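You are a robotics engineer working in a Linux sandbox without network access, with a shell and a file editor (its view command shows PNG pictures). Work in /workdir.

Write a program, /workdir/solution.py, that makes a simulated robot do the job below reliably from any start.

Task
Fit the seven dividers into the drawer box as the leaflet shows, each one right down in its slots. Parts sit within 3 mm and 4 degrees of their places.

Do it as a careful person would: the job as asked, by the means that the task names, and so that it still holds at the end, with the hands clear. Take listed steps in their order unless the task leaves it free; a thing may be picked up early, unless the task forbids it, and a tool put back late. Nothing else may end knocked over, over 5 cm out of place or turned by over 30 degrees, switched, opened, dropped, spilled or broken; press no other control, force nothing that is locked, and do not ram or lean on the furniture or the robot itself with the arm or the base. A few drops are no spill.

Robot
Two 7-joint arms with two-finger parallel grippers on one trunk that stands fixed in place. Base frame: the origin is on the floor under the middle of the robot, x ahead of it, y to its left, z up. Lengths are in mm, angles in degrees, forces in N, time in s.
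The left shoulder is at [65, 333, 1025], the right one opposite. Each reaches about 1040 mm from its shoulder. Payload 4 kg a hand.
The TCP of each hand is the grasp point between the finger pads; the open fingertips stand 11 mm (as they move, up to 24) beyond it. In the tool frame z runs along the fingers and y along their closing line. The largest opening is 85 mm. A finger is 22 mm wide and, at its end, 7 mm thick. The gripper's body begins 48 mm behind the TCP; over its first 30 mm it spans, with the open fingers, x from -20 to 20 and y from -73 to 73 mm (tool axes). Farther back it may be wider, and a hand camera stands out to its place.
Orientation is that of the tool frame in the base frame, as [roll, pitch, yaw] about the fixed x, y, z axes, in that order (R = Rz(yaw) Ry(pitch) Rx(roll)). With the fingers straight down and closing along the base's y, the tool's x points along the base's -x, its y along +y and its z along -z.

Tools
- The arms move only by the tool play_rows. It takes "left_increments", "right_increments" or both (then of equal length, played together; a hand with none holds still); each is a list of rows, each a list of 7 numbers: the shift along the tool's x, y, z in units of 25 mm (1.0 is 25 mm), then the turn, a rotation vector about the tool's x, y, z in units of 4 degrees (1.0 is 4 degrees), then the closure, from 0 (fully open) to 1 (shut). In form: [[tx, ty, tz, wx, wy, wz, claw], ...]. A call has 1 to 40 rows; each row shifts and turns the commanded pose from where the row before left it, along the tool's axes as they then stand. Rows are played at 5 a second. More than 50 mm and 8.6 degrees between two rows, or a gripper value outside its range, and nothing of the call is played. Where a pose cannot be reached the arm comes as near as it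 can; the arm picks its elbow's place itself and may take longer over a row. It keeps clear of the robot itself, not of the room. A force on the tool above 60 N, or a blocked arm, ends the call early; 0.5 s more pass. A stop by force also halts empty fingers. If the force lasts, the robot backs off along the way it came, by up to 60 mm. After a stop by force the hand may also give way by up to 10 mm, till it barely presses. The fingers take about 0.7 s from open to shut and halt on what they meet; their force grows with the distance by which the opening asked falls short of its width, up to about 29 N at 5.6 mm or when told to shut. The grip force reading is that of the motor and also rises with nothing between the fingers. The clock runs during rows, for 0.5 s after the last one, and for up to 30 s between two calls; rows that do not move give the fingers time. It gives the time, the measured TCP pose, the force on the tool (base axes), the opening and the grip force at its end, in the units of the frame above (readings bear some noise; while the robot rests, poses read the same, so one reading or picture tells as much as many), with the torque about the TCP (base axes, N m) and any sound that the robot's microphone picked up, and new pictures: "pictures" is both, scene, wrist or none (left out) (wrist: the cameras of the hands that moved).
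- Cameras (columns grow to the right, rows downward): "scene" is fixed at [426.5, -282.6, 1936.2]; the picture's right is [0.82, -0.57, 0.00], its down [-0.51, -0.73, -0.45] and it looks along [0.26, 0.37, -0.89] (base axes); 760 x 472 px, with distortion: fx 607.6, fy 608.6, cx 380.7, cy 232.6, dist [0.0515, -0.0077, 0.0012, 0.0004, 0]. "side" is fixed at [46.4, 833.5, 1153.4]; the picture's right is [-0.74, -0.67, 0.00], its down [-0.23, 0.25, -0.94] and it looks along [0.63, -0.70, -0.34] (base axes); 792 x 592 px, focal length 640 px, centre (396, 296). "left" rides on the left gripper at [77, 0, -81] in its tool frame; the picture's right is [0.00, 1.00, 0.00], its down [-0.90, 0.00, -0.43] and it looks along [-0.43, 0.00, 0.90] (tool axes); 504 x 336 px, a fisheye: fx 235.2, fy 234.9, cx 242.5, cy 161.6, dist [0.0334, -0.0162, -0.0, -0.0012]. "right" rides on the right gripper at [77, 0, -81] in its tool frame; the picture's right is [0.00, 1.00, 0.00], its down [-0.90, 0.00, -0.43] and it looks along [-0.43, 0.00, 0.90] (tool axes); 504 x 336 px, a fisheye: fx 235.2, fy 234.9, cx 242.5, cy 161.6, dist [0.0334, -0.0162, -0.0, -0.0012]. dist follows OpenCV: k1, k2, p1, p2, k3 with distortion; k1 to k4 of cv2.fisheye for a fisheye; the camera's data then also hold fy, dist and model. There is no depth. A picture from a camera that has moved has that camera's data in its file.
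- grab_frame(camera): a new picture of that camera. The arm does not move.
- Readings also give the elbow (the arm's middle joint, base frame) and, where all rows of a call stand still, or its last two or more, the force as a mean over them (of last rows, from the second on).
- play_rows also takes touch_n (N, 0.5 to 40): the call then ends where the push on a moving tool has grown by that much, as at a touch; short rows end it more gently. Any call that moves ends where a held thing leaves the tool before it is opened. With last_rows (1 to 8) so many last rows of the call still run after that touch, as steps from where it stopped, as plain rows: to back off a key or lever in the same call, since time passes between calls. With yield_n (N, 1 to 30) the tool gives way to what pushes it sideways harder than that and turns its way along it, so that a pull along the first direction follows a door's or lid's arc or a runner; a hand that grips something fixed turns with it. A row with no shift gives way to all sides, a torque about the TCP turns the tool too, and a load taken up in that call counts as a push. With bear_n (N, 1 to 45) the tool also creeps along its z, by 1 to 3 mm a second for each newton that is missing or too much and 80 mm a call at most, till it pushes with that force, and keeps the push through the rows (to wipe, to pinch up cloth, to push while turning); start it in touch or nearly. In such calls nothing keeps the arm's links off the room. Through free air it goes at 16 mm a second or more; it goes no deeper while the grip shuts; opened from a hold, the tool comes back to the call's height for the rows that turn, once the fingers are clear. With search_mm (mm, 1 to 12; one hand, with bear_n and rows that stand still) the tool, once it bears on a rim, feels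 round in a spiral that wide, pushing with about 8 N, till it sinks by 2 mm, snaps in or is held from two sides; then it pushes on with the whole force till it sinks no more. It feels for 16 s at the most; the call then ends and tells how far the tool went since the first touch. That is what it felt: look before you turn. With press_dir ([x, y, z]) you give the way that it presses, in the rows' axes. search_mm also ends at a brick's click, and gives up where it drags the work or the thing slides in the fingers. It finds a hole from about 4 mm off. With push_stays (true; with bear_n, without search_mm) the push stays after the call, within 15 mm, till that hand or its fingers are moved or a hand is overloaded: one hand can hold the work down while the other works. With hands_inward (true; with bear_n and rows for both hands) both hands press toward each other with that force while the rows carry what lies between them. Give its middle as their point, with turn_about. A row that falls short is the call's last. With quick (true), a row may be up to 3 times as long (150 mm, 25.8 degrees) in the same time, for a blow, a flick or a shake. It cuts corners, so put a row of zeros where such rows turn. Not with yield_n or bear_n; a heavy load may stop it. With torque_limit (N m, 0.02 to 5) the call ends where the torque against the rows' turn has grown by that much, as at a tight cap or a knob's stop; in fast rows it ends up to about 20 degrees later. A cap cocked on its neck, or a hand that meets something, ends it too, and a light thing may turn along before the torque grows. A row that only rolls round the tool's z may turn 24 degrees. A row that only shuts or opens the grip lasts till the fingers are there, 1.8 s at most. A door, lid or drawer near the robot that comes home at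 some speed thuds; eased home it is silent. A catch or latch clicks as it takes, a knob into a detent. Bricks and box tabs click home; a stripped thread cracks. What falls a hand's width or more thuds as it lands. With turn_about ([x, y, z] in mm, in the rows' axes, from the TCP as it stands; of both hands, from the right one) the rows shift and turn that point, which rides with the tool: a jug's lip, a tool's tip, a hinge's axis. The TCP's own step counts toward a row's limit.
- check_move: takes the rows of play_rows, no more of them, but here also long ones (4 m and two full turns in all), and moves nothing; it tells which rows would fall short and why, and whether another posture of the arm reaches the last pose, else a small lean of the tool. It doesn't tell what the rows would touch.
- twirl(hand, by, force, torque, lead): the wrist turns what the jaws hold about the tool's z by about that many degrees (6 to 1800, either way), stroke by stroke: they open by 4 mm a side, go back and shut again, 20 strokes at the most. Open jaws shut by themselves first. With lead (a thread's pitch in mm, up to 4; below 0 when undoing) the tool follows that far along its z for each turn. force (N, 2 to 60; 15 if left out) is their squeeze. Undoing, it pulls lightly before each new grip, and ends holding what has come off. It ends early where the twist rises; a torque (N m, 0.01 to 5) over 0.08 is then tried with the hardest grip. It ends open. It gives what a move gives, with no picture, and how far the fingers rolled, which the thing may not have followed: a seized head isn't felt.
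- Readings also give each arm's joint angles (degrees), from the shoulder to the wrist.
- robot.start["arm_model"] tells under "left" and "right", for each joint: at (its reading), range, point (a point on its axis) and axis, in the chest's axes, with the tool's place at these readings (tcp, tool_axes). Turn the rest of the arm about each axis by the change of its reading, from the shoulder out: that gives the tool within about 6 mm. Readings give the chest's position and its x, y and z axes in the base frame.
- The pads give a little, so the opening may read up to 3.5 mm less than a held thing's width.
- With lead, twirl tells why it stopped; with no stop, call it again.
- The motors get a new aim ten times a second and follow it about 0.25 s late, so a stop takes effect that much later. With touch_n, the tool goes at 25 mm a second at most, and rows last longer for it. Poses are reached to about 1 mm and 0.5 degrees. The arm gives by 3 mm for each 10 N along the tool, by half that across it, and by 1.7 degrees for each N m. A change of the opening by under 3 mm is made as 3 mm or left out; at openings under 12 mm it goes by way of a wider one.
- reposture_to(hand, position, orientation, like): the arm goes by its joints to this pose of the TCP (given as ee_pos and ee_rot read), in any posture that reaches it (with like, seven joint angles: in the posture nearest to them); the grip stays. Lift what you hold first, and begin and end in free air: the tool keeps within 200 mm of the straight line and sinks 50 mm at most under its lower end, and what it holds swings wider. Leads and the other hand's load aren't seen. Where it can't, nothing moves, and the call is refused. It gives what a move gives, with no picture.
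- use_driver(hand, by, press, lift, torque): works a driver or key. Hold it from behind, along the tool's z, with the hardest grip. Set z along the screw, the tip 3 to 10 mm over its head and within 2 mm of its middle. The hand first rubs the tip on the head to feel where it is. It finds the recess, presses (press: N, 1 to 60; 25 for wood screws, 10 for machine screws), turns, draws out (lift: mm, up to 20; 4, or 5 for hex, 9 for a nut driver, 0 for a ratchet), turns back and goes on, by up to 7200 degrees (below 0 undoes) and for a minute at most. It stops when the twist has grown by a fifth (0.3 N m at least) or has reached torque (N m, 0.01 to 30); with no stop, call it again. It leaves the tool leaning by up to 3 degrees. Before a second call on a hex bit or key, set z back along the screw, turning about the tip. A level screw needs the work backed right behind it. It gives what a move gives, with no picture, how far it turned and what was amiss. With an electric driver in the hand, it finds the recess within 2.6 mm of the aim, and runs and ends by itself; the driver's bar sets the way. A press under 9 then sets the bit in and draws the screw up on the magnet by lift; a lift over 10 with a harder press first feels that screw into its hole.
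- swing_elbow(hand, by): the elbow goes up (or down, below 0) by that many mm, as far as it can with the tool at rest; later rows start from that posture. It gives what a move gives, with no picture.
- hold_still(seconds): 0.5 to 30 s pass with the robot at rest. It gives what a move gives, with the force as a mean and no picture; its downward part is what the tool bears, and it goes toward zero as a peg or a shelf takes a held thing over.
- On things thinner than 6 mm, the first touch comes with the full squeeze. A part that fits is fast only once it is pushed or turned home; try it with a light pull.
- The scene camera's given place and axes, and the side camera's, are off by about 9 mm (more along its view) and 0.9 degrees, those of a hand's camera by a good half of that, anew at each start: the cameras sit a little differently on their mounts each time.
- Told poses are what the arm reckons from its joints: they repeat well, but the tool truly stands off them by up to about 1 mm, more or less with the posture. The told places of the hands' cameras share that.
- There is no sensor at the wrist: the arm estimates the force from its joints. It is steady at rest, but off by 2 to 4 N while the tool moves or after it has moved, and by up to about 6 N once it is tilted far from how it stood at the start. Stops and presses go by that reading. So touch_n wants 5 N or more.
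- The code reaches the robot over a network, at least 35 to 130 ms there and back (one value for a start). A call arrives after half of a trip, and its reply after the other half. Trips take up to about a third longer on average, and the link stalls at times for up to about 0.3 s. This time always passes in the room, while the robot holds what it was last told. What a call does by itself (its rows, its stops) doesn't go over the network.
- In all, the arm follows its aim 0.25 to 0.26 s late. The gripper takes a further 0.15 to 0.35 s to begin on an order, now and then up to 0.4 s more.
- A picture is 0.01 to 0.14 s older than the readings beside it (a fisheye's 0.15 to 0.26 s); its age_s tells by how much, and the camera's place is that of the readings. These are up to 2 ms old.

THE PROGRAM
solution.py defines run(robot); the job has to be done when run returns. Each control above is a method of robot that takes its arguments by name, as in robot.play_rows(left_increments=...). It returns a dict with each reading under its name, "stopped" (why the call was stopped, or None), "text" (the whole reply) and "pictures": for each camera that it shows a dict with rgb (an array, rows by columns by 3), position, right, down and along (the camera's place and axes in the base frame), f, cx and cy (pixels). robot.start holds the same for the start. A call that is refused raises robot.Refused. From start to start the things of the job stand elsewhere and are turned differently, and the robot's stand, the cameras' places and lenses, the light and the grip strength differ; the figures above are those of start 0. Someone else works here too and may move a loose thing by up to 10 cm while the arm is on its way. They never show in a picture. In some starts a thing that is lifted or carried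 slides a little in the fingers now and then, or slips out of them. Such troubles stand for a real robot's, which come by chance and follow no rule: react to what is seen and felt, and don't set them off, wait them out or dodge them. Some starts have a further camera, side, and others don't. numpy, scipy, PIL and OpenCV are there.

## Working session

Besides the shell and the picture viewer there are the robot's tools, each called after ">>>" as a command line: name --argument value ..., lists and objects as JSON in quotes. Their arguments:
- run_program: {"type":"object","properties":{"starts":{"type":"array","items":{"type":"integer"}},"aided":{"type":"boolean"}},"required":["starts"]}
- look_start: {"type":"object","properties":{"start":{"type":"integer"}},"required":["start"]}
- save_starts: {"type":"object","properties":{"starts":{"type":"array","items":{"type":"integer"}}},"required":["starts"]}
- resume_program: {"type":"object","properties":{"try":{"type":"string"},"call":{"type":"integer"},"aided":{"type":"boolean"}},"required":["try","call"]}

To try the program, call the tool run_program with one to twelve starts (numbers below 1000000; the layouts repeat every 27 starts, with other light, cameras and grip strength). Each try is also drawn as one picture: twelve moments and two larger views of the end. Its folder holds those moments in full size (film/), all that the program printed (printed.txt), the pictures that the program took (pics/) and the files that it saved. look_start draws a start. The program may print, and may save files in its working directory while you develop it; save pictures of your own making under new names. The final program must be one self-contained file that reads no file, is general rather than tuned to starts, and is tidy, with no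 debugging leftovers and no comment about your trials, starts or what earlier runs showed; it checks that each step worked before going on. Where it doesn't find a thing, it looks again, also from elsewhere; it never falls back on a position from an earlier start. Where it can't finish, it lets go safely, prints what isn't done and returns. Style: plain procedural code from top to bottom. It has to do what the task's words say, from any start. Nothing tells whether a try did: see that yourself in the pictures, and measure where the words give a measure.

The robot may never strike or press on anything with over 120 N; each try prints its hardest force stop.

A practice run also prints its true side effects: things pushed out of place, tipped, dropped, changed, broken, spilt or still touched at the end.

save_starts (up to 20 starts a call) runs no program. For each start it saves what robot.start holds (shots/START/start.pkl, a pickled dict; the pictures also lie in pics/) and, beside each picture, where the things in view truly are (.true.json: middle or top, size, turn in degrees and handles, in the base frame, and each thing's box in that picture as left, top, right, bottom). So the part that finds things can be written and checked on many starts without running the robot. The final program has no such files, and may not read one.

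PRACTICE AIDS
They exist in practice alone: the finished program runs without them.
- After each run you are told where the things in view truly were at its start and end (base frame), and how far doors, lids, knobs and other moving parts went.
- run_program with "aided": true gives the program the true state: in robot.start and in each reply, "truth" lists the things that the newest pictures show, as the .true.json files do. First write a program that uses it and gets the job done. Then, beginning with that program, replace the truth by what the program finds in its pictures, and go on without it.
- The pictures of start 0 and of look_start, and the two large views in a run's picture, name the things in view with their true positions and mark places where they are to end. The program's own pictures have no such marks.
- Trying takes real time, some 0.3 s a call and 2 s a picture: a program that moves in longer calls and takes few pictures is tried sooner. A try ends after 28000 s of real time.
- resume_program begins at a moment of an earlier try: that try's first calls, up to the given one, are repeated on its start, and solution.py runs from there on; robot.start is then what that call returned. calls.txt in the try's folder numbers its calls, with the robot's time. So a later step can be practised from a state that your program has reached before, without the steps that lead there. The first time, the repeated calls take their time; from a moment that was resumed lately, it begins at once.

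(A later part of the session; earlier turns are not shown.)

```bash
        leg = path[done:min(done + 4, count)]
        poses = [a @ twist(s * untwist(inv(a) @ b)) @ grasp for a, b in zip(path[done - 1:], leg) for s in (1 / 3, 2 / 3, 1)]
        held = play(poses, picture=True, touch_n=25)
        box["T"], done = leg[-1] if held else flat(tool_pose() @ inv(grasp), box["T"][2, 3]), done + len(leg)
        held = fit_box([take_shot()]) and held
        if box_gap(leg[-1]) > 12:
            break
    grip(thick + 20)
    move(raised(S["aim"]["left"], 50), step=15, rest=0)
    return fit_box([look_from(box_view())]) and held


def flat(T, z):
    return frame((T[0, 3], T[1, 3], z), rz=heading(T))


def box_gap(pose):
    """How far the box's corners are from where this pose has them."""
    corners = [(x, y, 0) for x in (-162, 180) for y in (-130, 130)]
    return norm(apply(S["box"]["T"], corners) - apply(pose, corners), axis=1).max()


def box_view(dx=0, dy=0):
    pose = hand_pose(S["box"]["T"][:3, 3] + (dx - 10, dy, 175), 0, 25)
    while slack(pose) < 30:
        pose[:2, 3] += 10 * unit(S["shoulder"]["left"][:2] - pose[:2, 3])
    return pose


def bring_box(parts):
    for _ in range(8):
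        now = sum(grasp_costs(part, S["box"]["T"]).min() for part in parts)
        path = plan_box(parts)
        if len(path) < 2 or now < 4 + sum(grasp_costs(part, path[-1]).min() for part in parts):
            return True
        if not drag_box(path):
            return False
    return False


# ---------------------------------------------------------------- fitting a divider

def squared(T):
    """A pose in the hand as the flat pads leave it: midway between them and parallel to them."""
    side = 0 if T[1, 1] < 0 else 180
    along = T[:3, 0] * (1 if side == 0 else -1)
    return frame((T[0, 3], 0, T[2, 3]), ry=np.degrees(np.arctan2(-along[2], along[0]))) @ frame(rx=180) @ frame(rz=side)


def pick(part):
    """Take the divider out of its holder."""
    holder, costs = part["on"], grasp_costs(part, S["box"]["T"])
    if costs.min() > 1000:
        return False
    grasp = grasps(part)[costs.argmin()][0]
    S["closure"]["left"] = 1 - 26 / 85
    for _ in range(2):
        before = where(part)
        fit_holder(holder, [look_from(raised(before @ grasp, 65))])
        if norm(where(part)[:3, 3] - before[:3, 3]) < 4:
            break
    if part["agree"] < 0.5:
        return False
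    if not move(flat(where(part), where(part)[2, 3]) @ grasp, step=8, touch_n=10) or abs(grip(0) - THICK) > 2.5:
        grip(26)
        return False
    part["T"], part["on"] = squared(inv(tool_pose()) @ where(part)), "left"
    return move(raised(S["aim"]["left"], 25), step=6, rest=0)


def seat_error(part):
    """The divider's pose relative to its seat."""
    return untwist(inv(S["box"]["T"] @ part["seat"]) @ where(part))


def hand_over_seat(part, height, aside=(0, 0, 0)):
    return S["box"]["T"] @ part["seat"] @ frame((aside[0], aside[1], height), rz=aside[2]) @ inv(part["T"])


def sight(part):
    """Measure the box and the held divider in one picture."""
    shot = take_shot()
    found = fit_box([shot])
    return fit([shot], [part], [(part, (2, 0.5, 1, 0.2, 1, 0.3))]) > 0.5 and found


def settle(goal, part):
    """Nudge the hand till the divider's ends are over their aim; the joints stick a little."""
    ends = apply(part["T"], [(s * part["length"] / 2, 0, -HEIGHT / 2) for s in (-1, 1)])
    for _ in range(6):
        if norm((apply(tool_pose(), ends) - apply(goal, ends))[:, :2], axis=1).max() < 0.7:
            return
        play([S["aim"]["left"] @ twist(0.7 * untwist(inv(tool_pose()) @ goal))])


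def insert(part):
    """Lower the held divider into its slots, right down to the floor."""
    depth = RIM - FLOOR
    for _ in range(4):
        travel(hand_over_seat(part, depth + 12), picture=True)
        if not sight(part):
            return False
        move(hand_over_seat(part, depth + 3), step=5)
        settle(hand_over_seat(part, depth + 3), part)
        move(raised(S["aim"]["left"], -13), step=4, touch_n=8, picture=True)
        sight(part)
        move(raised(S["aim"]["left"], -seat_error(part)[2] - 3), step=5, touch_n=12, picture=True)
        sight(part)
        if seat_error(part)[2] < 2:
            return True
    return False


def release(part):
    part["T"], part["on"] = part["seat"], S["box"]
    play([tool_pose()], rest=0)
    grip(20)
    move(raised(S["aim"]["left"], 40), step=10, rest=0)


def inspect(parts):
    """Measure how the fitted dividers sit; returns those that are not down in their slots."""
    shots = [look_from(box_view(dx, dy)) for dx, dy in ((30, 60), (-30, -60))]
    fit_box(shots)
    fit(shots, parts, [(p, (2, 1, 3, 1, 1.5, 0.5)) for p in parts], (4, 3, 2, 1.5))
    return [p for p in parts if p["agree"] < 0.5 or norm(seat_error(p)[:3]) > 2]


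def run(robot):
    set_up(robot)
    unwind(hand_pose((400, -520, TABLE + 330), 0, 0), "right")
    unwind(hand_pose((600, 300, TABLE + 300), 0, 20), "left")
    if not survey():
        print("Not done: the box and the dividers were not found.")
        return
    for part in S["parts"]:
        for _ in range(3):
            if bring_box([p for p in S["parts"] if p["on"] is not S["box"]]) and pick(part):
                break
            survey()
        if part["on"] != "left" or not insert(part):
            print("Not done:", part["name"])
            return
        release(part)
    print("Not down:", [p["name"] for p in inspect(S["parts"])])
    travel(hand_pose((560, 300, TABLE + 300), 0, 20))
E
cat > devtail.py <<'E'


# ---- dev hooks
import time as _time, pickle as _pickle, traceback as _tb
np.set_printoptions(precision=1, suppress=True, linewidth=220)
_LOG = open("log.txt", "w"); _N = [0, 0]
def _log(*a):
    print("%d|%.0f|" % (_N[0], S["reply"]["t"]), *a, file=_LOG, flush=True)
def _nm(t):
    return t.get("name", "box" if t is S["box"] else "holder")[:11] if "shape" in t else "eye"
def _overlay(shot, targets):
    s = 2; im = cv2.resize(shot["picture"]["rgb"][..., ::-1], None, fx=s, fy=s, interpolation=cv2.INTER_CUBIC)
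    scene = scenery(shot)
    for t in targets:
        P, uv, n, step = outline(shot, t, scene)
        if not len(P): continue
        at, w = find_edges(shot, uv, n, step, 1.5)
        for p, ww, rr in zip(uv, w, norm(at - uv, axis=1)):
            c = (255, 0, 0) if ww == 0 else (0, 200, 0) if rr < .45 else (0, 255, 255) if rr < .9 else (0, 0, 255)
            cv2.circle(im, tuple(int(round(x * 16)) for x in (p + .5) * s - .5), 18, c, -1, cv2.LINE_AA, 4)
    return im
_fit = fit
def fit(shots, targets, free, reaches=(5, 3, 2, 1.5)):
    before = [t["T"] for t, _ in free]
    r = _fit(shots, targets, free, reaches)
    if reaches[-1] <= 2:
        _N[1] += 1
        cv2.imwrite("fit%03d.jpg" % _N[1], _overlay(shots[-1], targets), [1, 88])
        _log("fit#%d" % _N[1], " ".join("%s %.2f" % (_nm(t), t["agree"]) for t in targets), "|", " ".join("%s" % untwist(inv(b) @ t["T"]) for b, (t, _) in zip(before, free)))
    return r
def _wrap(name, show=lambda r, *a, **k: r):
    f = globals()[name]
    def g(*a, **k):
        r = f(*a, **k)
        _log(name, a[0]["name"] if a and isinstance(a[0], dict) and "name" in a[0] else "", show(r, *a, **k))
        return r
    globals()[name] = g
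def _xy(T): return np.array([T[0, 3], T[1, 3], heading(T)])
exec(open("/workdir/devwrap.py").read()) if False else None
#WRAPS
_run = run
def run(robot):
    class Spy:
        Refused = robot.Refused; start = robot.start
        def __getattr__(self, name):
            def call(**k):
                r = getattr(robot, name)(**k); _N[0] += 1
                if r.get("stopped"): _log("STOP", r["stopped"], r.get("left_ee_pos"), r.get("left_contact_force"))
                snd = [l for l in r.get("text", "").split("\n") if "sound" in l or "heard" in l]
                if snd: _log("SOUND", snd)
                if "truth" in r and r.get("pictures"):
                    for t in r["truth"]:
                        key = (t["name"], tuple(t["centre"]), t["yaw"], t["tilt"])
                        if key not in _SEEN:
                            _SEEN.add(key); _log("   truth", *key)
                return r
            return call
    _SEEN = set()
    try: _run(Spy())
    finally: _log("end cpu %.0f" % _time.process_time())
E
sed -i '/devwrap.py/d' devtail.py
cat > devwrap.py <<'E'
_wrap("search", lambda r, *a, **k: (_xy(r[0]), round(float(r[1]), 2)))
_wrap("check_direction", lambda r, *a: np.round(r, 2).tolist())
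_wrap("plan_box", lambda r, *a: (len(r), _xy(r[0]), _xy(r[-1])))
_wrap("drag_box", lambda r, *a: (r, _xy(S["box"]["T"])))
_wrap("map_table", lambda r, *a: cv2.imwrite("map%d.png" % _N[0], np.dstack([np.clip(S["edge"], 0, 255), np.clip(free_room() * 4, 0, 255), 255 * (free_room() <= 0)]).astype(np.uint8)[::-1, ::-1]))
_wrap("pick", lambda r, p: (r, attitude(tool_pose()), np.round(S["reply"]["left_joint angles"]), opening()))
_wrap("sight", lambda r, p: (r, seat_error(p), S["reply"]["left_contact_force"], np.round(S["reply"]["left_joint angles"])))
_wrap("settle", lambda r, g, p: seat_error(p))
_wrap("insert"); _wrap("survey")
_wrap("inspect", lambda r, ps: "".join("\n      %s %s %.2f" % (_nm(p), seat_error(p), p["agree"]) for p in ps))
E
cat > build.sh <<'E'
#!/bin/bash
cd /workdir
{ cat main.py; sed '/#WRAPS/r devwrap.py' devtail.py; } > solution.py
python3 -m py_compile solution.py
E
chmod +x build.sh; ./build.sh
cat > t4.py <<'E'
import pickle,glob,time,sys
from main import *
import main
from lib import load
from mont import mont
np.set_printoptions(precision=1,suppress=True,linewidth=200)
cal=pickle.load(open('cal.pkl','rb')); out=[]
class R: pass
for s in (1,3,6,10,17,20,22,25,26):
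    R.start=pickle.load(open(f'shots/{s}/start.pkl','rb')); set_up(R)
    shots=[]
    for f in sorted(glob.glob(f'runs/007_start{s}/pics/*left.png'))[2:]:
        c=load(f[:-4]); T=np.eye(4); T[:3,:3]=np.array([c['right'],c['down'],c['along']]).T; T[:3,3]=c['position']; T=T@inv(MOUNT)
        S['reply']=dict(R.start,pictures={'left':c},left_ee_pos=T[:3,3],left_ee_rot=Rotation.from_matrix(T[:3,:3]).as_euler('xyz',degrees=True),right_ee_pos=[400,-520,1050])
        shots.append(take_shot())
    ov=[shots[i] for i in (0,5,6)]; t=time.time()
    P,sc=search(ov,box_probes()); S['box']['T']=P; S['eye']['left']['T']=cal[s][0]
    print(s,'box',untwist(inv(cal[s][1])@P)[[0,1,5]],round(sc,2),fit_box(ov),end=' ')
    for h,k in zip(S['holders'],(5,6)):
        h['T'],sc=search(ov,holder_probes(h),[S['box']]+[p for p in S['parts'] if where(p) is not None]); P=h['T']
        a=fit_holder(h,[shots[k]]); print('| %.2f'%sc,untwist(inv(h['T'])@P)[[0,1,5]],'%.2f'%a,end=' ')
    print([np.round(check_direction(p,ov),2).tolist() for p in S['parts']])
    map_table(ov); t1=time.time(); path=plan_box(S['parts'])
    print('   t',round(t1-t),round(time.time()-t1),len(path),path[0][:2,3],round(heading(path[0])),path[-1][:2,3],round(heading(path[-1])),np.array([grasp_costs(p,path[-1]).min() for p in S['parts']]))
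    im=np.dstack([np.clip(S['edge'],0,255),np.clip(free_room()*4,0,255),255*(free_room()<=0)]).astype(np.uint8).copy()
    im=cv2.resize(im,None,fx=2,fy=2,interpolation=0)
    for i,T in enumerate(path):
        if i%3==0 or i==len(path)-1:
            c=apply(T,[(-162,-122,0),(162,-122,0),(180,-135,0),(206,0,0),(180,135,0),(162,122,0),(-162,122,0)])
            cv2.polylines(im,[((c[:,1::-1]-[MAP_Y[0],MAP_X[0]])/2).astype(np.int32)],True,(255,255,255) if i==len(path)-1 else (0,0,0),1)
    out.append(im[::-1,::-1])
mont(out,'v/a.png',3,.8)
E
python3 t4.py
```

```text
1 box [ 6.7 -1.9  0.3] 0.6 True | 0.71 [2.4 0.7 1. ] 0.83 | 0.71 [ 1.8  0.4 -1.1] 0.88 [[0.64, 0.05], [0.53, 0.05], [0.56, 0.06], [0.57, 0.07], [0.61, 0.61], [0.28, 0.08], [0.54, 0.06]]
   t 5 2 2 [710.4 282.3] -93 [700.4 272.3] -93 [0. 0. 0. 0. 0. 0. 0.]
3 box [ 6.2  5.3 -0.1] 0.74 True | 0.69 [ 2.9 -0.3  0.1] 0.85 | 0.67 [ 2.8 -0.2 -0.7] 0.91 [[0.59, 0.04], [0.58, 0.04], [0.65, 0.04], [0.6, 0.08], [0.67, 0.67], [0.28, 0.09], [0.47, 0.04]]
   t 6 2 1 [737.6 264.7] -75 [737.6 264.7] -75 [0. 0. 0. 0. 0. 0. 0.]
6 box [-2.7 -6.2  2.6] 0.58 True | 0.66 [-1.8  0.  -0.7] 0.86 | 0.73 [-2.6  1.  -0.3] 0.90 [[0.65, 0.04], [0.61, 0.03], [0.63, 0.06], [0.5, 0.07], [0.64, 0.64], [0.34, 0.14], [0.69, 0.04]]
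   t 5 2 23 [817.9 229.6] -174 [667.9 279.6] -109 [0. 0. 0. 0. 0. 0. 0.]
10 box [ 6.  -5.5  1.3] 0.47 True | 0.67 [-1.6  0.2 -0.7] 0.86 | 0.73 [-2.1  1.3  0.3] 0.97 [[0.44, 0.03], [0.51, 0.02], [0.31, 0.04], [0.37, 0.1], [0.57, 0.57], [0.32, 0.03], [0.29, 0.04]]
   t 5 2 1 [686.  281.7] -91 [686.  281.7] -91 [0.  0.  0.  0.1 0.  0.  1.6]
17 box [-0.  -1.9  0.5] 0.57 True | 0.69 [-0.7  0.  -0.9] 0.87 | 0.71 [-0.1  0.6  0.1] 0.89 [[0.48, 0.04], [0.51, 0.05], [0.51, 0.07], [0.47, 0.08], [0.63, 0.63], [0.29, 0.05], [0.52, 0.05]]
   t 5 2 7 [708.3 217.9] 0 [678.3 277.9] -25 [0.  0.  0.  0.  0.  0.  0.1]
20 box [ 1.7 -4.4 -1.6] 0.69 True | 0.69 [ 0.1 -1.2  0.3] 0.91 | 0.67 [ 0.   0.4 -0.6] 0.89 [[0.56, 0.03], [0.49, 0.03], [0.55, 0.06], [0.37, 0.08], [0.6, 0.6], [0.21, 0.15], [0.29, 0.06]]
   t 5 2 19 [800.1 219.4] 161 [670.1 239.4] -109 [0.  0.  0.  0.7 0.  0.5 1.5]
22 box [-1.2 -3.  -0.5] 0.57 True | 0.69 [-2.1  0.4 -0.1] 0.84 | 0.70 [ 2.3 -0.6 -1.1] 0.91 [[0.56, 0.03], [0.65, 0.03], [0.73, 0.05], [0.49, 0.06], [0.62, 0.62], [0.18, 0.15], [0.47, 0.04]]
   t 5 1 1 [699.1 282.8] -86 [699.1 282.8] -86 [0. 0. 0. 0. 0. 0. 0.]
25 box [ 6.7  2.2 -3.1] 0.45 True | 0.66 [ 0.9 -2.1  1.4] 0.86 | 0.69 [ 1.3 -0.4 -0.4] 0.87 [[0.57, 0.03], [0.54, 0.03], [0.49, 0.06], [0.47, 0.06], [0.65, 0.65], [0.14, 0.12], [0.56, 0.03]]
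   t 5 1 33 [678.  213.6] 90 [668.  273.6] -110 [0. 0. 0. 0. 0. 0. 0.]
26 box [ 4.4  0.3 -1.3] 0.77 True | 0.70 [0.1 0.3 0.1] 0.89 | 0.69 [-3.  -0.1  1.5] 0.92 [[0.65, 0.05], [0.67, 0.05], [0.89, 0.06], [0.36, 0.08], [0.68, 0.68], [0.23, 0.11], [0.56, 0.07]]
   t 5 1 17 [784.6 233.7] -176 [694.6 263.7] -96 [0. 0. 0. 0. 0. 0. 0.]
```

View /workdir/v/a.png

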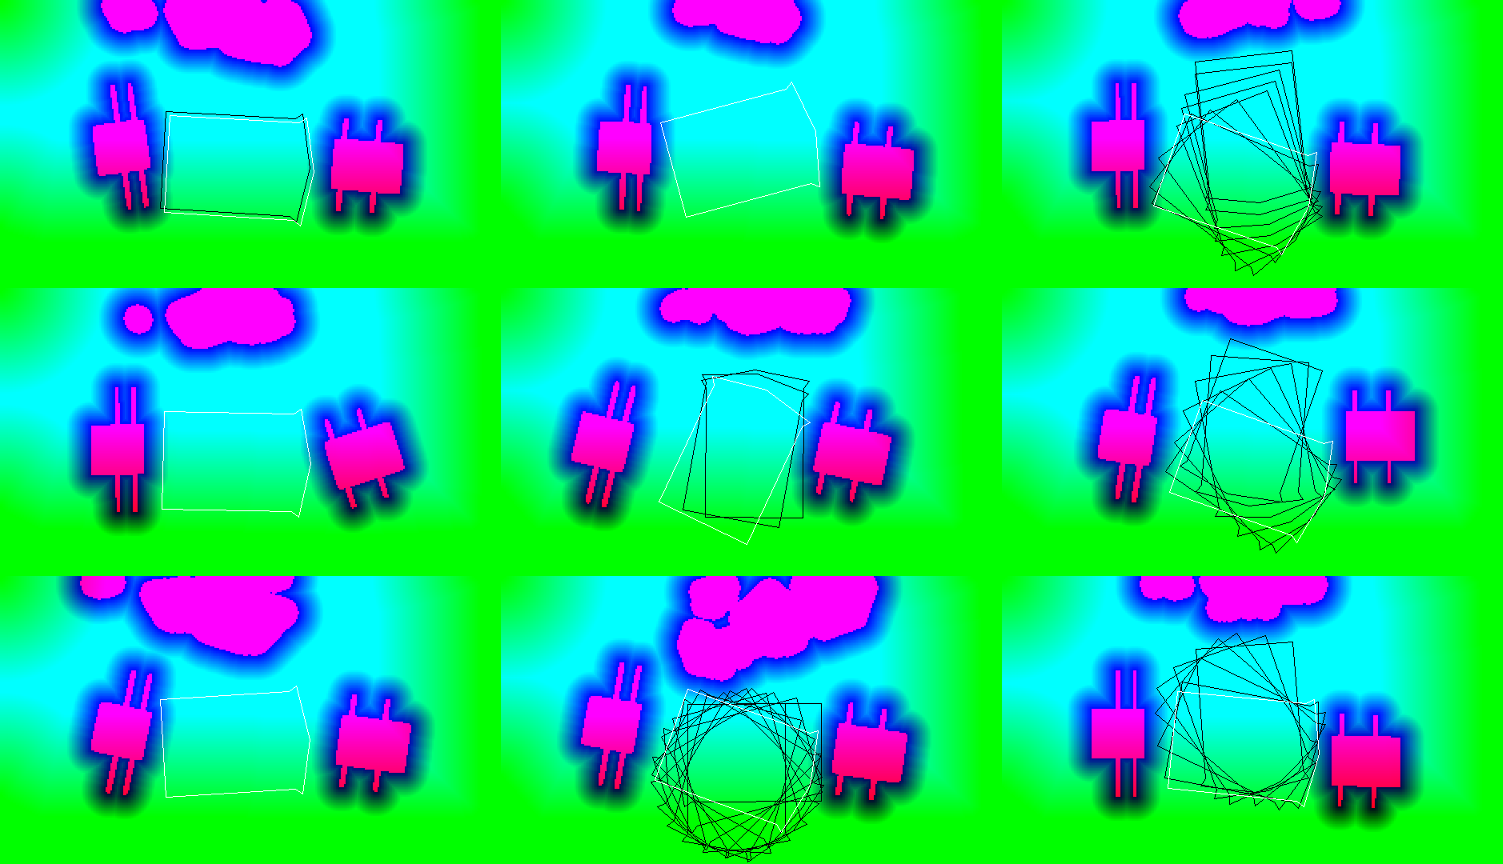

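```bash
cd /workdir && ls && cat build.sh && wc main.py devtail.py devwrap.py
```

```text
__pycache__
build.sh
cal.pkl
dbg.py
devtail.py
devwrap.py
dump.py
exp_head.py
kin.py
lib.py
main.py
mont.py
mot.py
pics
runs
shots
solution.py
start0
t1.py
t2.py
t3.py
t4.py
v
vis.py
#!/bin/bash
cd /workdir
{ cat main.py; sed '/#WRAPS/r devwrap.py' devtail.py; } > solution.py
python3 -m py_compile solution.py
  892  5610 40906 main.py
   59   359  2695 devtail.py
   10    90   880 devwrap.py
  961  6059 44481 total
```

```bash
cd /workdir && sed -n 1,420p main.py
```

```text
"""Fit the seven dividers into the drawer box, in the order of the leaflet.

Everything is found in the hand camera's pictures, by fitting block models to edges.
Lengths are in mm, angles in degrees; a pose is a 4 x 4 matrix.
"""
import cv2
import numpy as np
from numpy.linalg import inv, norm
from scipy import ndimage, sparse
from scipy.sparse.csgraph import dijkstra
from scipy.spatial.transform import Rotation


# ---------------------------------------------------------------- poses

def frame(p=(0, 0, 0), rx=0, ry=0, rz=0):
    T = np.eye(4)
    T[:3, :3] = Rotation.from_euler("xyz", [rx, ry, rz], degrees=True).as_matrix()
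    T[:3, 3] = p
    return T


def twist(v):
    T = np.eye(4)
    T[:3, :3] = cv2.Rodrigues(np.radians(v[3:]))[0]
    T[:3, 3] = v[:3]
    return T


def untwist(T):
    return np.r_[T[:3, 3], Rotation.from_matrix(T[:3, :3]).as_rotvec(degrees=True)]


def apply(T, points):
    return np.asarray(points, float) @ T[:3, :3].T + T[:3, 3]


def unit(v):
    return v / (norm(v, axis=-1, keepdims=True) + 1e-12)


def raised(T, by):
    return frame((0, 0, by)) @ T


def heading(T):
    return np.degrees(np.arctan2(T[1, 0], T[0, 0]))


def hand_pose(p, yaw, tilt):
    """Fingers down, leaning by tilt toward yaw, with the camera on that side."""
    return frame(p, rz=yaw) @ frame(ry=-tilt) @ frame(rx=180)


# ---------------------------------------------------------------- the things, as blocks

TABLE = 720.0
THICK, HEIGHT = 6.0, 47.0
RIM, FLOOR = 56.0, 6.0
SLOT, FLARE = 6.6, 10.0
WRIST = 309.5
MOUNT = frame((76.9, 0, -81.2), ry=-25.5) @ frame(rz=90)
CARRY = TABLE + 150


def paint(top, x_faces, y_faces=None):
    return np.log([x_faces, y_faces or x_faces, top])


GREY, PALE, WALL, GROOVE = (165, 160, 148), (250, 222, 165), (205, 162, 95), (135, 100, 55)
WOODS = {"light": paint((228, 180, 100), (170, 122, 48)), "dark": paint((150, 102, 78), (88, 56, 36))}
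GREEN = paint((48, 76, 72), (36, 46, 36))
COMB = paint((120, 110, 96), (95, 85, 72))
BLIND = np.full((3, 3), np.nan)

# The box's x runs to the knob. A divider's x runs along it, and its origin is its middle.
# name, wood, length, notches, notches up?, seat (x, y, turn), where the fingers fit, holder, slot
LEAFLET = [
    ("light long divider", "light", 309, (-115, -75, -15, 45), True, (0, 30, 0), 12, 0, 0),
    ("dark long divider", "dark", 309, (-115, -75, 45, 100), True, (0, -45, 0), 0, 0, -42),
    ("first cross divider", "light", 229, (-45, 30), False, (-75, 0, 90), -7.5, 1, 63),
    ("second cross divider", "light", 229, (-45, 30), False, (45, 0, 90), -7.5, 1, -21),
    ("bridge divider", "light", 105, (-37.5, 37.5), False, (-115, -7.5, 90), 0, 0, 42),
    ("light short divider", "light", 99, (-35,), False, (-15, 65, 90), 4, 1, 21),
    ("dark short divider", "dark", 84, (27.5,), False, (100, -72.5, 90), -4, 1, -63),
]


def shape(blocks, step=3.0):
    """Blocks (x range, y range, z range, paint), with points strung along their edges."""
    limits = np.sort(np.array([b[:3] for b in blocks], float), axis=2)
    points, ways = [], []
    for block in limits:
        for a in range(3):
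            n = max(1, int(np.ptp(block[a]) / step))
            for i, j in ((0, 0), (0, 1), (1, 0), (1, 1)):
                P = np.zeros((n, 3))
                P[:, a] = block[a, 0] + (np.arange(n) + 0.5) / n * np.ptp(block[a])
                P[:, (a + 1) % 3], P[:, (a + 2) % 3] = block[(a + 1) % 3, i], block[(a + 2) % 3, j]
                points.append(P)
                ways.append(np.tile(np.eye(3)[a], (n, 1)))
    return dict(limits=limits, paint=np.array([b[3] for b in blocks]), points=np.vstack(points), ways=np.vstack(ways))


def spans(half, gaps, width):
    cuts = [-half] + [g + s * width / 2 for g in sorted(gaps) for s in (-1, 1)] + [half]
    return list(zip(cuts[::2], cuts[1::2]))


def box_shape():
    wall, lining, tall = paint(PALE, WALL), paint(PALE, GROOVE), (FLOOR, RIM)
    blocks = [((-162, 162), (-122, 122), (0, FLOOR), paint(WALL, WALL)),
              ((162, 180), (-135, 135), (0, 80), GREEN), ((180, 206), (-17, 17), (23, 57), BLIND)]
    for s, grooves in ((1, (-75, -15, 45)), (-1, (-75, 45, 100))):
        blocks += [((-162, 162), (s * 116, s * 122), tall, wall), ((-150, 150), (s * 115, s * 116), tall, lining),
                   ((s * 156, s * 162), (-116, 116), tall, wall), ((s * 155, s * 156), (-110, 110), tall, lining)]
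        blocks += [((s * 150, s * 156), (t * 110, t * 116), tall, wall) for t in (1, -1)]
        for z, width in (((FLOOR, RIM - 2.5), SLOT), ((RIM - 2.5, RIM), FLARE)):
            blocks += [(x, (s * 110, s * 115), z, paint(PALE, GROOVE, WALL)) for x in spans(150, grooves, width)]
            blocks += [((s * 150, s * 155), y, z, paint(PALE, WALL, GROOVE)) for y in spans(110, (-45, 30), width)]
    return shape(blocks)


def divider_shape(wood, length, notches, up):
    y, edge = (-THICK / 2, THICK / 2), HEIGHT / 2 if up else -HEIGHT / 2
    blocks = [((-length / 2, length / 2), y, (0, -edge), WOODS[wood])]
    for z, width in (((0, 0.93 * edge), SLOT), ((0.93 * edge, edge), FLARE - 1)):
        blocks += [(x, y, z, WOODS[wood]) for x in spans(length / 2, notches, width)]
    return shape(blocks, 1.5)


def holder_shape(slots):
    half = max(slots) + 21
    combs = [((-35, 35), y, (12, 26), COMB) for y in spans(half, slots, 7)]
    return shape([((-60, 60), (-half, half), (0, 12), COMB)] + combs)


def hand_shape(width):
    w, tip = width / 2, 25 - 12 * (width / 85) ** 2
    blocks = [((-39, 39), (-45, 45), (-400, -61), BLIND)]
    for s in (1, -1):
        blocks += [((-12.5, 12.5), (s * (w + 0.3), s * (w + 15)), (tip - 42, tip), BLIND),
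                   ((-21, 21), (s * (0.6 * w + 2), s * (w + 32)), (-62, tip - 42), BLIND),
                   ((-15, 15), (s * 30, s * 72), (-70, -38), BLIND)]
    return shape(blocks, 500)


# What the program knows. A thing has a shape and a pose T on its carrier "on":
# another thing, a hand's name, or None for the base frame.
S = {}


def set_up(robot):
    S.clear()
    S.update(robot=robot, reply=robot.start, closure={"left": 0.0, "right": 0.0}, shoulder={}, yaw={}, parts=[])
    S["aim"] = {hand: tool_pose(hand) for hand in ("left", "right")}
    S["eye"] = {hand: dict(T=MOUNT, on=hand) for hand in ("left", "right")}
    for hand in ("left", "right"):
        joints = np.array(robot.start["arm_model"][hand]["point"]) + robot.start["chest position"]
        S["shoulder"][hand] = np.r_[joints[0, :2], joints[1, 2]]
        S["reach"] = norm(joints[3] - joints[1]) + norm(joints[5] - joints[3])
    S["box"] = dict(shape=box_shape(), T=None, on=None)
    S["holders"] = [dict(shape=holder_shape([row[8] for row in LEAFLET if row[7] == k]), T=None, on=None) for k in (0, 1)]
    for name, wood, length, notches, up, (x, y, turn), spot, holder, slot in LEAFLET:
        S["parts"].append(dict(name=name, wood=wood, length=length, notches=notches, up=up, spot=spot,
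                               shape=divider_shape(wood, length, notches, up),
                               seat=frame((x, y, FLOOR + HEIGHT / 2), rz=turn),
                               T=frame((0, slot, 12 + HEIGHT / 2)), on=S["holders"][holder], slot=slot))


def where(thing, shot=None):
    """A thing's pose in the base frame, now or at the time of a shot; None if not known."""
    on = thing["on"]
    if thing["T"] is None or on is None:
        return thing["T"]
    if isinstance(on, str):
        return (shot["hands"][on]["T"] if shot else tool_pose(on)) @ thing["T"]
    below = where(on, shot)
    return None if below is None else below @ thing["T"]


def carried_by(thing):
    return [p for p in S["parts"] if p["on"] is thing]


# ---------------------------------------------------------------- moving

def tool_pose(hand="left"):
    return frame(S["reply"][hand + "_ee_pos"], *S["reply"][hand + "_ee_rot"])


def opening(hand="left"):
    return S["reply"][hand + "_gripper_width"]


def slack(T, hand="left"):
    """How far the poses stay inside the arm's reach and the wrist's range of turn."""
    wrist = T[..., :3, 3] - WRIST * T[..., :3, 2]
    yaw = np.degrees(np.arctan2(T[..., 0, 1], -T[..., 1, 1]))
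    return np.minimum(S["reach"] - norm(wrist - S["shoulder"][hand], axis=-1), 2 * (140 - np.abs(yaw)))


def attitude(T, near=0.0):
    angles = Rotation.from_matrix((T @ frame(rx=180))[:3, :3]).as_euler("ZXY", degrees=True)
    angles[0] = (angles[0] - near + 180) % 360 - 180 + near
    return angles


def play(poses, hand="left", rest=2, picture=False, **options):
    """Run through the poses. False if the call was stopped or the hand did not get there."""
    T, rows = S["aim"][hand], []
    for P in list(poses) + [poses[-1] if poses else T] * rest:
        step, T = untwist(inv(T) @ P), P
        rows.append([*(step[:3] / 25).tolist(), *(step[3:] / 4).tolist(), float(S["closure"][hand])])
    for i in range(0, len(rows), 40):
        wanted = {"pictures": "wrist"} if picture and i + 40 >= len(rows) else {}
        S["reply"] = S["robot"].play_rows(**{hand + "_increments": rows[i:i + 40]}, **wanted, **options)
        if S["reply"]["stopped"]:
            break
    lag = untwist(inv(T) @ tool_pose(hand))
    failed = bool(S["reply"]["stopped"]) or norm(lag[:3]) > 8 or norm(lag[3:]) > 3
    S["aim"][hand] = T @ twist(lag * (1.0 if failed else 0.2 if norm(lag[:3]) < 1.5 else 0.0))
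    return not failed


def move(goal, hand="left", step=35, **options):
    """Ease to the goal, with the wrist on a straight line and turning within its range."""
    start = S["aim"][hand]
    twisted = S["reply"][hand + "_joint angles"][6] * (-1 if hand == "left" else 1)
    a, b = attitude(start, twisted), attitude(goal)
    wrist_a, wrist_b = (T[:3, 3] - WRIST * T[:3, 2] for T in (start, goal))
    shift = max(norm(goal[:3, 3] - start[:3, 3]), norm(wrist_b - wrist_a))
    count, poses = int(1.5 * max(shift / step, norm(b - a) / 6)) + 1, []
    for s in np.arange(1, count + 1) / count:
        s, T = s * s * (3 - 2 * s), np.eye(4)
        T[:3, :3] = Rotation.from_euler("ZXY", a + s * (b - a), degrees=True).as_matrix() * [1, -1, -1]
        T[:3, 3] = wrist_a + s * (wrist_b - wrist_a) + WRIST * T[:3, 2]
        T[2, 3] = start[2, 3] + s * (goal[2, 3] - start[2, 3])
        poses.append(T)
    return play(poses, hand, **options)


def travel(goal, hand="left", **options):
    """Go up clear of everything on the table, across, and down to the goal."""
    start = S["aim"][hand]
    if start[2, 3] < CARRY - 3 and not move(raised(start, CARRY - start[2, 3]), hand, 15, rest=0):
        return False
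    if goal[2, 3] < CARRY - 3 and not move(raised(goal, CARRY - goal[2, 3]), hand, rest=0):
        return False
    return move(goal, hand, **options)


def grip(width, hand="left"):
    S["closure"][hand] = 1 - width / 85
    play([], hand, rest=3)
    return opening(hand)


def unwind(goal, hand):
    """Go to a pose high over the table and arrive with the elbow up."""
    travel(goal, hand)
    angles = Rotation.from_matrix(goal[:3, :3]).as_euler("xyz", degrees=True)
    like = [0, 30, 0, 90, 0, 40, 0]
    try:
        S["reply"] = S["robot"].reposture_to(hand=hand, position=goal[:3, 3].tolist(), orientation=angles.tolist(), like=like)
        S["aim"][hand] = tool_pose(hand)
    except S["robot"].Refused:
        pass


# ---------------------------------------------------------------- fitting models to pictures

def take_shot(camera="left"):
    picture = S["reply"].get("pictures", {}).get(camera) or S["robot"].grab_frame(camera=camera)["pictures"][camera]
    hands = {h: dict(T=tool_pose(h), on=None, shape=hand_shape(opening(h))) for h in ("left", "right")}
    light = ((picture["rgb"] / 255.0) ** 1.6).astype(np.float32)
    return dict(picture=picture, light=light, hands=hands, camera=camera, eye=S["eye"][camera])


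def look_from(pose, hand="left"):
    travel(pose, hand, picture=True)
    return take_shot(hand)


def pixels(picture, q):
    """Project points that are given in the camera's frame."""
    d = picture.get("dist", np.zeros(5))
    if picture.get("model") == "fisheye":
        r = np.hypot(q[:, 0], q[:, 1]) + 1e-9
        t = np.arctan2(r, q[:, 2])
        k = t * (1 + d[0] * t ** 2 + d[1] * t ** 4 + d[2] * t ** 6 + d[3] * t ** 8) / r
        x, y = q[:, 0] * k, q[:, 1] * k
    else:
        x, y = np.clip(q[:, :2] / np.maximum(q[:, 2:], 1e-3), -1.2, 1.2).T
        r2 = x * x + y * y
        k = 1 + d[0] * r2 + d[1] * r2 ** 2 + d[4] * r2 ** 3
        x, y = x * k + 2 * d[2] * x * y + d[3] * (r2 + 2 * x * x), y * k + d[2] * (r2 + 2 * y * y) + 2 * d[3] * x * y
    return np.stack([picture["f"] * x + picture["cx"], picture.get("fy", picture["f"]) * y + picture["cy"]], 1)


def in_picture(picture, uv, margin=4):
    rows, columns = picture["rgb"].shape[:2]
    inside = np.all((uv > margin) & (uv < np.array([columns, rows]) - 1 - margin), axis=1)
    if picture.get("model") == "fisheye":
        inside &= norm(uv - [picture["cx"], picture["cy"]], axis=1) < 1.04 * picture["f"] - margin
    return inside


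def sample(image, uv):
    return np.stack([ndimage.map_coordinates(image[..., c], [uv[..., 1], uv[..., 0]], order=1, mode="nearest")
                     for c in range(image.shape[2])], -1)


def seen_from(shot, thing):
    return inv(where(shot["eye"], shot)) @ where(thing, shot)


def scenery(shot, things=None):
    """The hands and the known things as (shape, pose in the camera's frame)."""
    things = [S["box"]] + S["holders"] + S["parts"] if things is None else things
    return [(t["shape"], seen_from(shot, t)) for t in things + list(shot["hands"].values()) if where(t, shot) is not None]


def cast(rays, scene):
    """Depth and expected colour along rays from the camera."""
    depth, colour = np.full(len(rays), np.inf), np.tile(np.log(GREY), (len(rays), 1))
    for form, T in scene:
        slope = (1 / ((rays @ T[:3, :3]).T + 1e-12)).astype(np.float32)
        limits = (form["limits"] + (T[:3, :3].T @ T[:3, 3])[:, None]).astype(np.float32)
        a, b = limits[:, :, 0].min(0)[:, None] * slope, limits[:, :, 1].max(0)[:, None] * slope
        near = np.nonzero(np.maximum(np.minimum(a, b).max(0), 0) < np.maximum(a, b).min(0))[0]
        if len(near):
            a, b = limits[:, :, :1] * slope[:, near], limits[:, :, 1:] * slope[:, near]
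            faces = np.minimum(a, b)
            enter = faces.max(1)
            enter[(enter > np.maximum(a, b).min(1)) | (enter < 0)] = np.inf
            block, n = enter.argmin(0), np.arange(len(near))
            hit = enter[block, n] < depth[near]
            depth[near[hit]] = enter[block, n][hit]
            colour[near[hit]] = form["paint"][block, faces[block, :, n].argmax(1)][hit]
    return depth, colour


def outline(shot, thing, scene):
    """Points of the thing that should show as edges: with their pixels, normals and steps in colour."""
    picture, form, T = shot["picture"], thing["shape"], seen_from(shot, thing)
    q, way = apply(T, form["points"]), form["ways"] @ T[:3, :3].T
    distance, ray = norm(q, axis=1), unit(q)
    side = np.cross(ray, way)
    thinned = np.arange(len(q)) * 0.618 % 1 < picture["f"] * norm(side, axis=1) / distance
    i = np.nonzero(thinned & (q[:, 2] > 0) & in_picture(picture, pixels(picture, q)))[0]
    side = unit(side) / picture["f"]
    (d1, c1), (d2, c2) = (cast(ray[i] + s * side[i], scene) for s in (-0.02, 0.02))
    keep = (np.abs(c2 - c1).max(1) > 0.1) & (np.abs(np.minimum(d1, d2) - distance[i]) < 1.0)
    i, c1, c2 = i[keep], c1[keep], c2[keep]
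    keep = np.ones(len(i), bool)
    for s, colour in ((-2, c1), (2, c2)):
        keep &= np.abs(cast(ray[i] + s * side[i], scene)[1] - colour).max(1) < 0.05
    i = i[keep]
    uv = pixels(picture, q[i])
    normal = unit(pixels(picture, q[i] + 0.1 * way[i]) - uv)[:, ::-1] * [1, -1]
    normal *= np.sign(np.sum(normal * (pixels(picture, ray[i] + side[i]) - uv), 1))[:, None]
    return form["points"][i], uv, normal, (c2 - c1)[keep]


def stress_hue(colour):
    mean = colour.mean(-1, keepdims=True)
    return mean + 2.5 * (colour - mean)


def find_edges(shot, uv, normal, step, reach):
    """Where along each normal the expected step in colour really is, and how clear it is."""
    s, profile = np.arange(-reach - 1.5, reach + 1.6, 0.5), 0
    for k in (-1.2, 0, 1.2):
        grid = ((uv + k * normal[:, ::-1] * [1, -1])[:, None] + s[:, None] * normal[:, None]).astype(np.float32)
        profile = profile + cv2.remap(shot["light"], grid, None, cv2.INTER_CUBIC, borderMode=cv2.BORDER_REPLICATE) / 3
    level = 1.6 * (profile[:, len(s) // 2 - 4:len(s) // 2 + 5].mean(1, keepdims=True) + 0.02)
    slope, s = (profile[:, 4:] + profile[:, 3:-1] - profile[:, 1:-3] - profile[:, :-4]) / 2, s[2:-2]
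    score = np.sum(stress_hue(slope / level) * unit(stress_hue(step))[:, None], 2)
    peak = (score[:, 1:-1] >= score[:, :-2]) & (score[:, 1:-1] > np.maximum(score[:, 2:], 0))
    k, i = 1 + np.argmax(peak * score[:, 1:-1] * np.exp(-0.5 * (s[1:-1] / reach) ** 2), 1), np.arange(len(uv))
    a, b, c = score[i, k - 1], score[i, k], score[i, k + 1]
    clear = peak[i, k - 1] * np.clip((b - 0.04) / 0.15, 0, 1)
    offset = np.where(clear > 0, s[k] + 0.25 * (a - c) / np.minimum(a - 2 * b + c, -1e-6), 0)
    return uv + offset[:, None] * normal, clear


def fit(shots, targets, free, reaches=(5, 3, 2, 1.5)):
    """Shift the free things, given as (thing, spread of its six coordinates), till the targets' edges fit.

    Each target is left with "agree", the share of its edge points that were found where the model has them.
    """
    free = free + [(shot["hands"][shot["camera"]], (0.3, 0.3, 0.3, 0.08, 0.08, 0.08)) for shot in shots]
    priors = [thing["T"] for thing, _ in free]
    spread = np.concatenate([s for _, s in free]) + 1e-4
    x = np.zeros(len(spread))
    for reach in reaches:
        found = []
        for shot in shots:
            scene = scenery(shot)
            for thing in targets:
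                points, uv, normal, step = outline(shot, thing, scene)
                if len(points):
                    found.append((shot, thing, points, normal, *find_edges(shot, uv, normal, step, reach)))
        for _ in range(4):
            H, g, misses = np.diag(1 / spread ** 2), -x / spread ** 2, []
            for shot, thing, points, normal, uv, clear in found:
                T = seen_from(shot, thing)
                q = apply(T, points)
                at = pixels(shot["picture"], q)
                miss, J = np.sum(normal * (at - uv), 1), np.zeros((len(q), len(x)))
                pull = np.stack([np.sum(normal * (pixels(shot["picture"], q + 0.01 * e) - at), 1) for e in np.eye(3)], 1)
                for k, (node, _) in enumerate(free):
                    kept = node["T"]
                    for j in np.nonzero(spread[6 * k:6 * k + 6] > 1e-3)[0]:
                        node["T"] = priors[k] @ twist(x[6 * k:6 * k + 6] + 0.01 * np.eye(6)[j])
                        change = seen_from(shot, thing) - T
                        if np.abs(change).max() < 1e-9:
                            break
                        J[:, 6 * k + j] = np.sum(pull * apply(change, points), 1) * 1e4
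```

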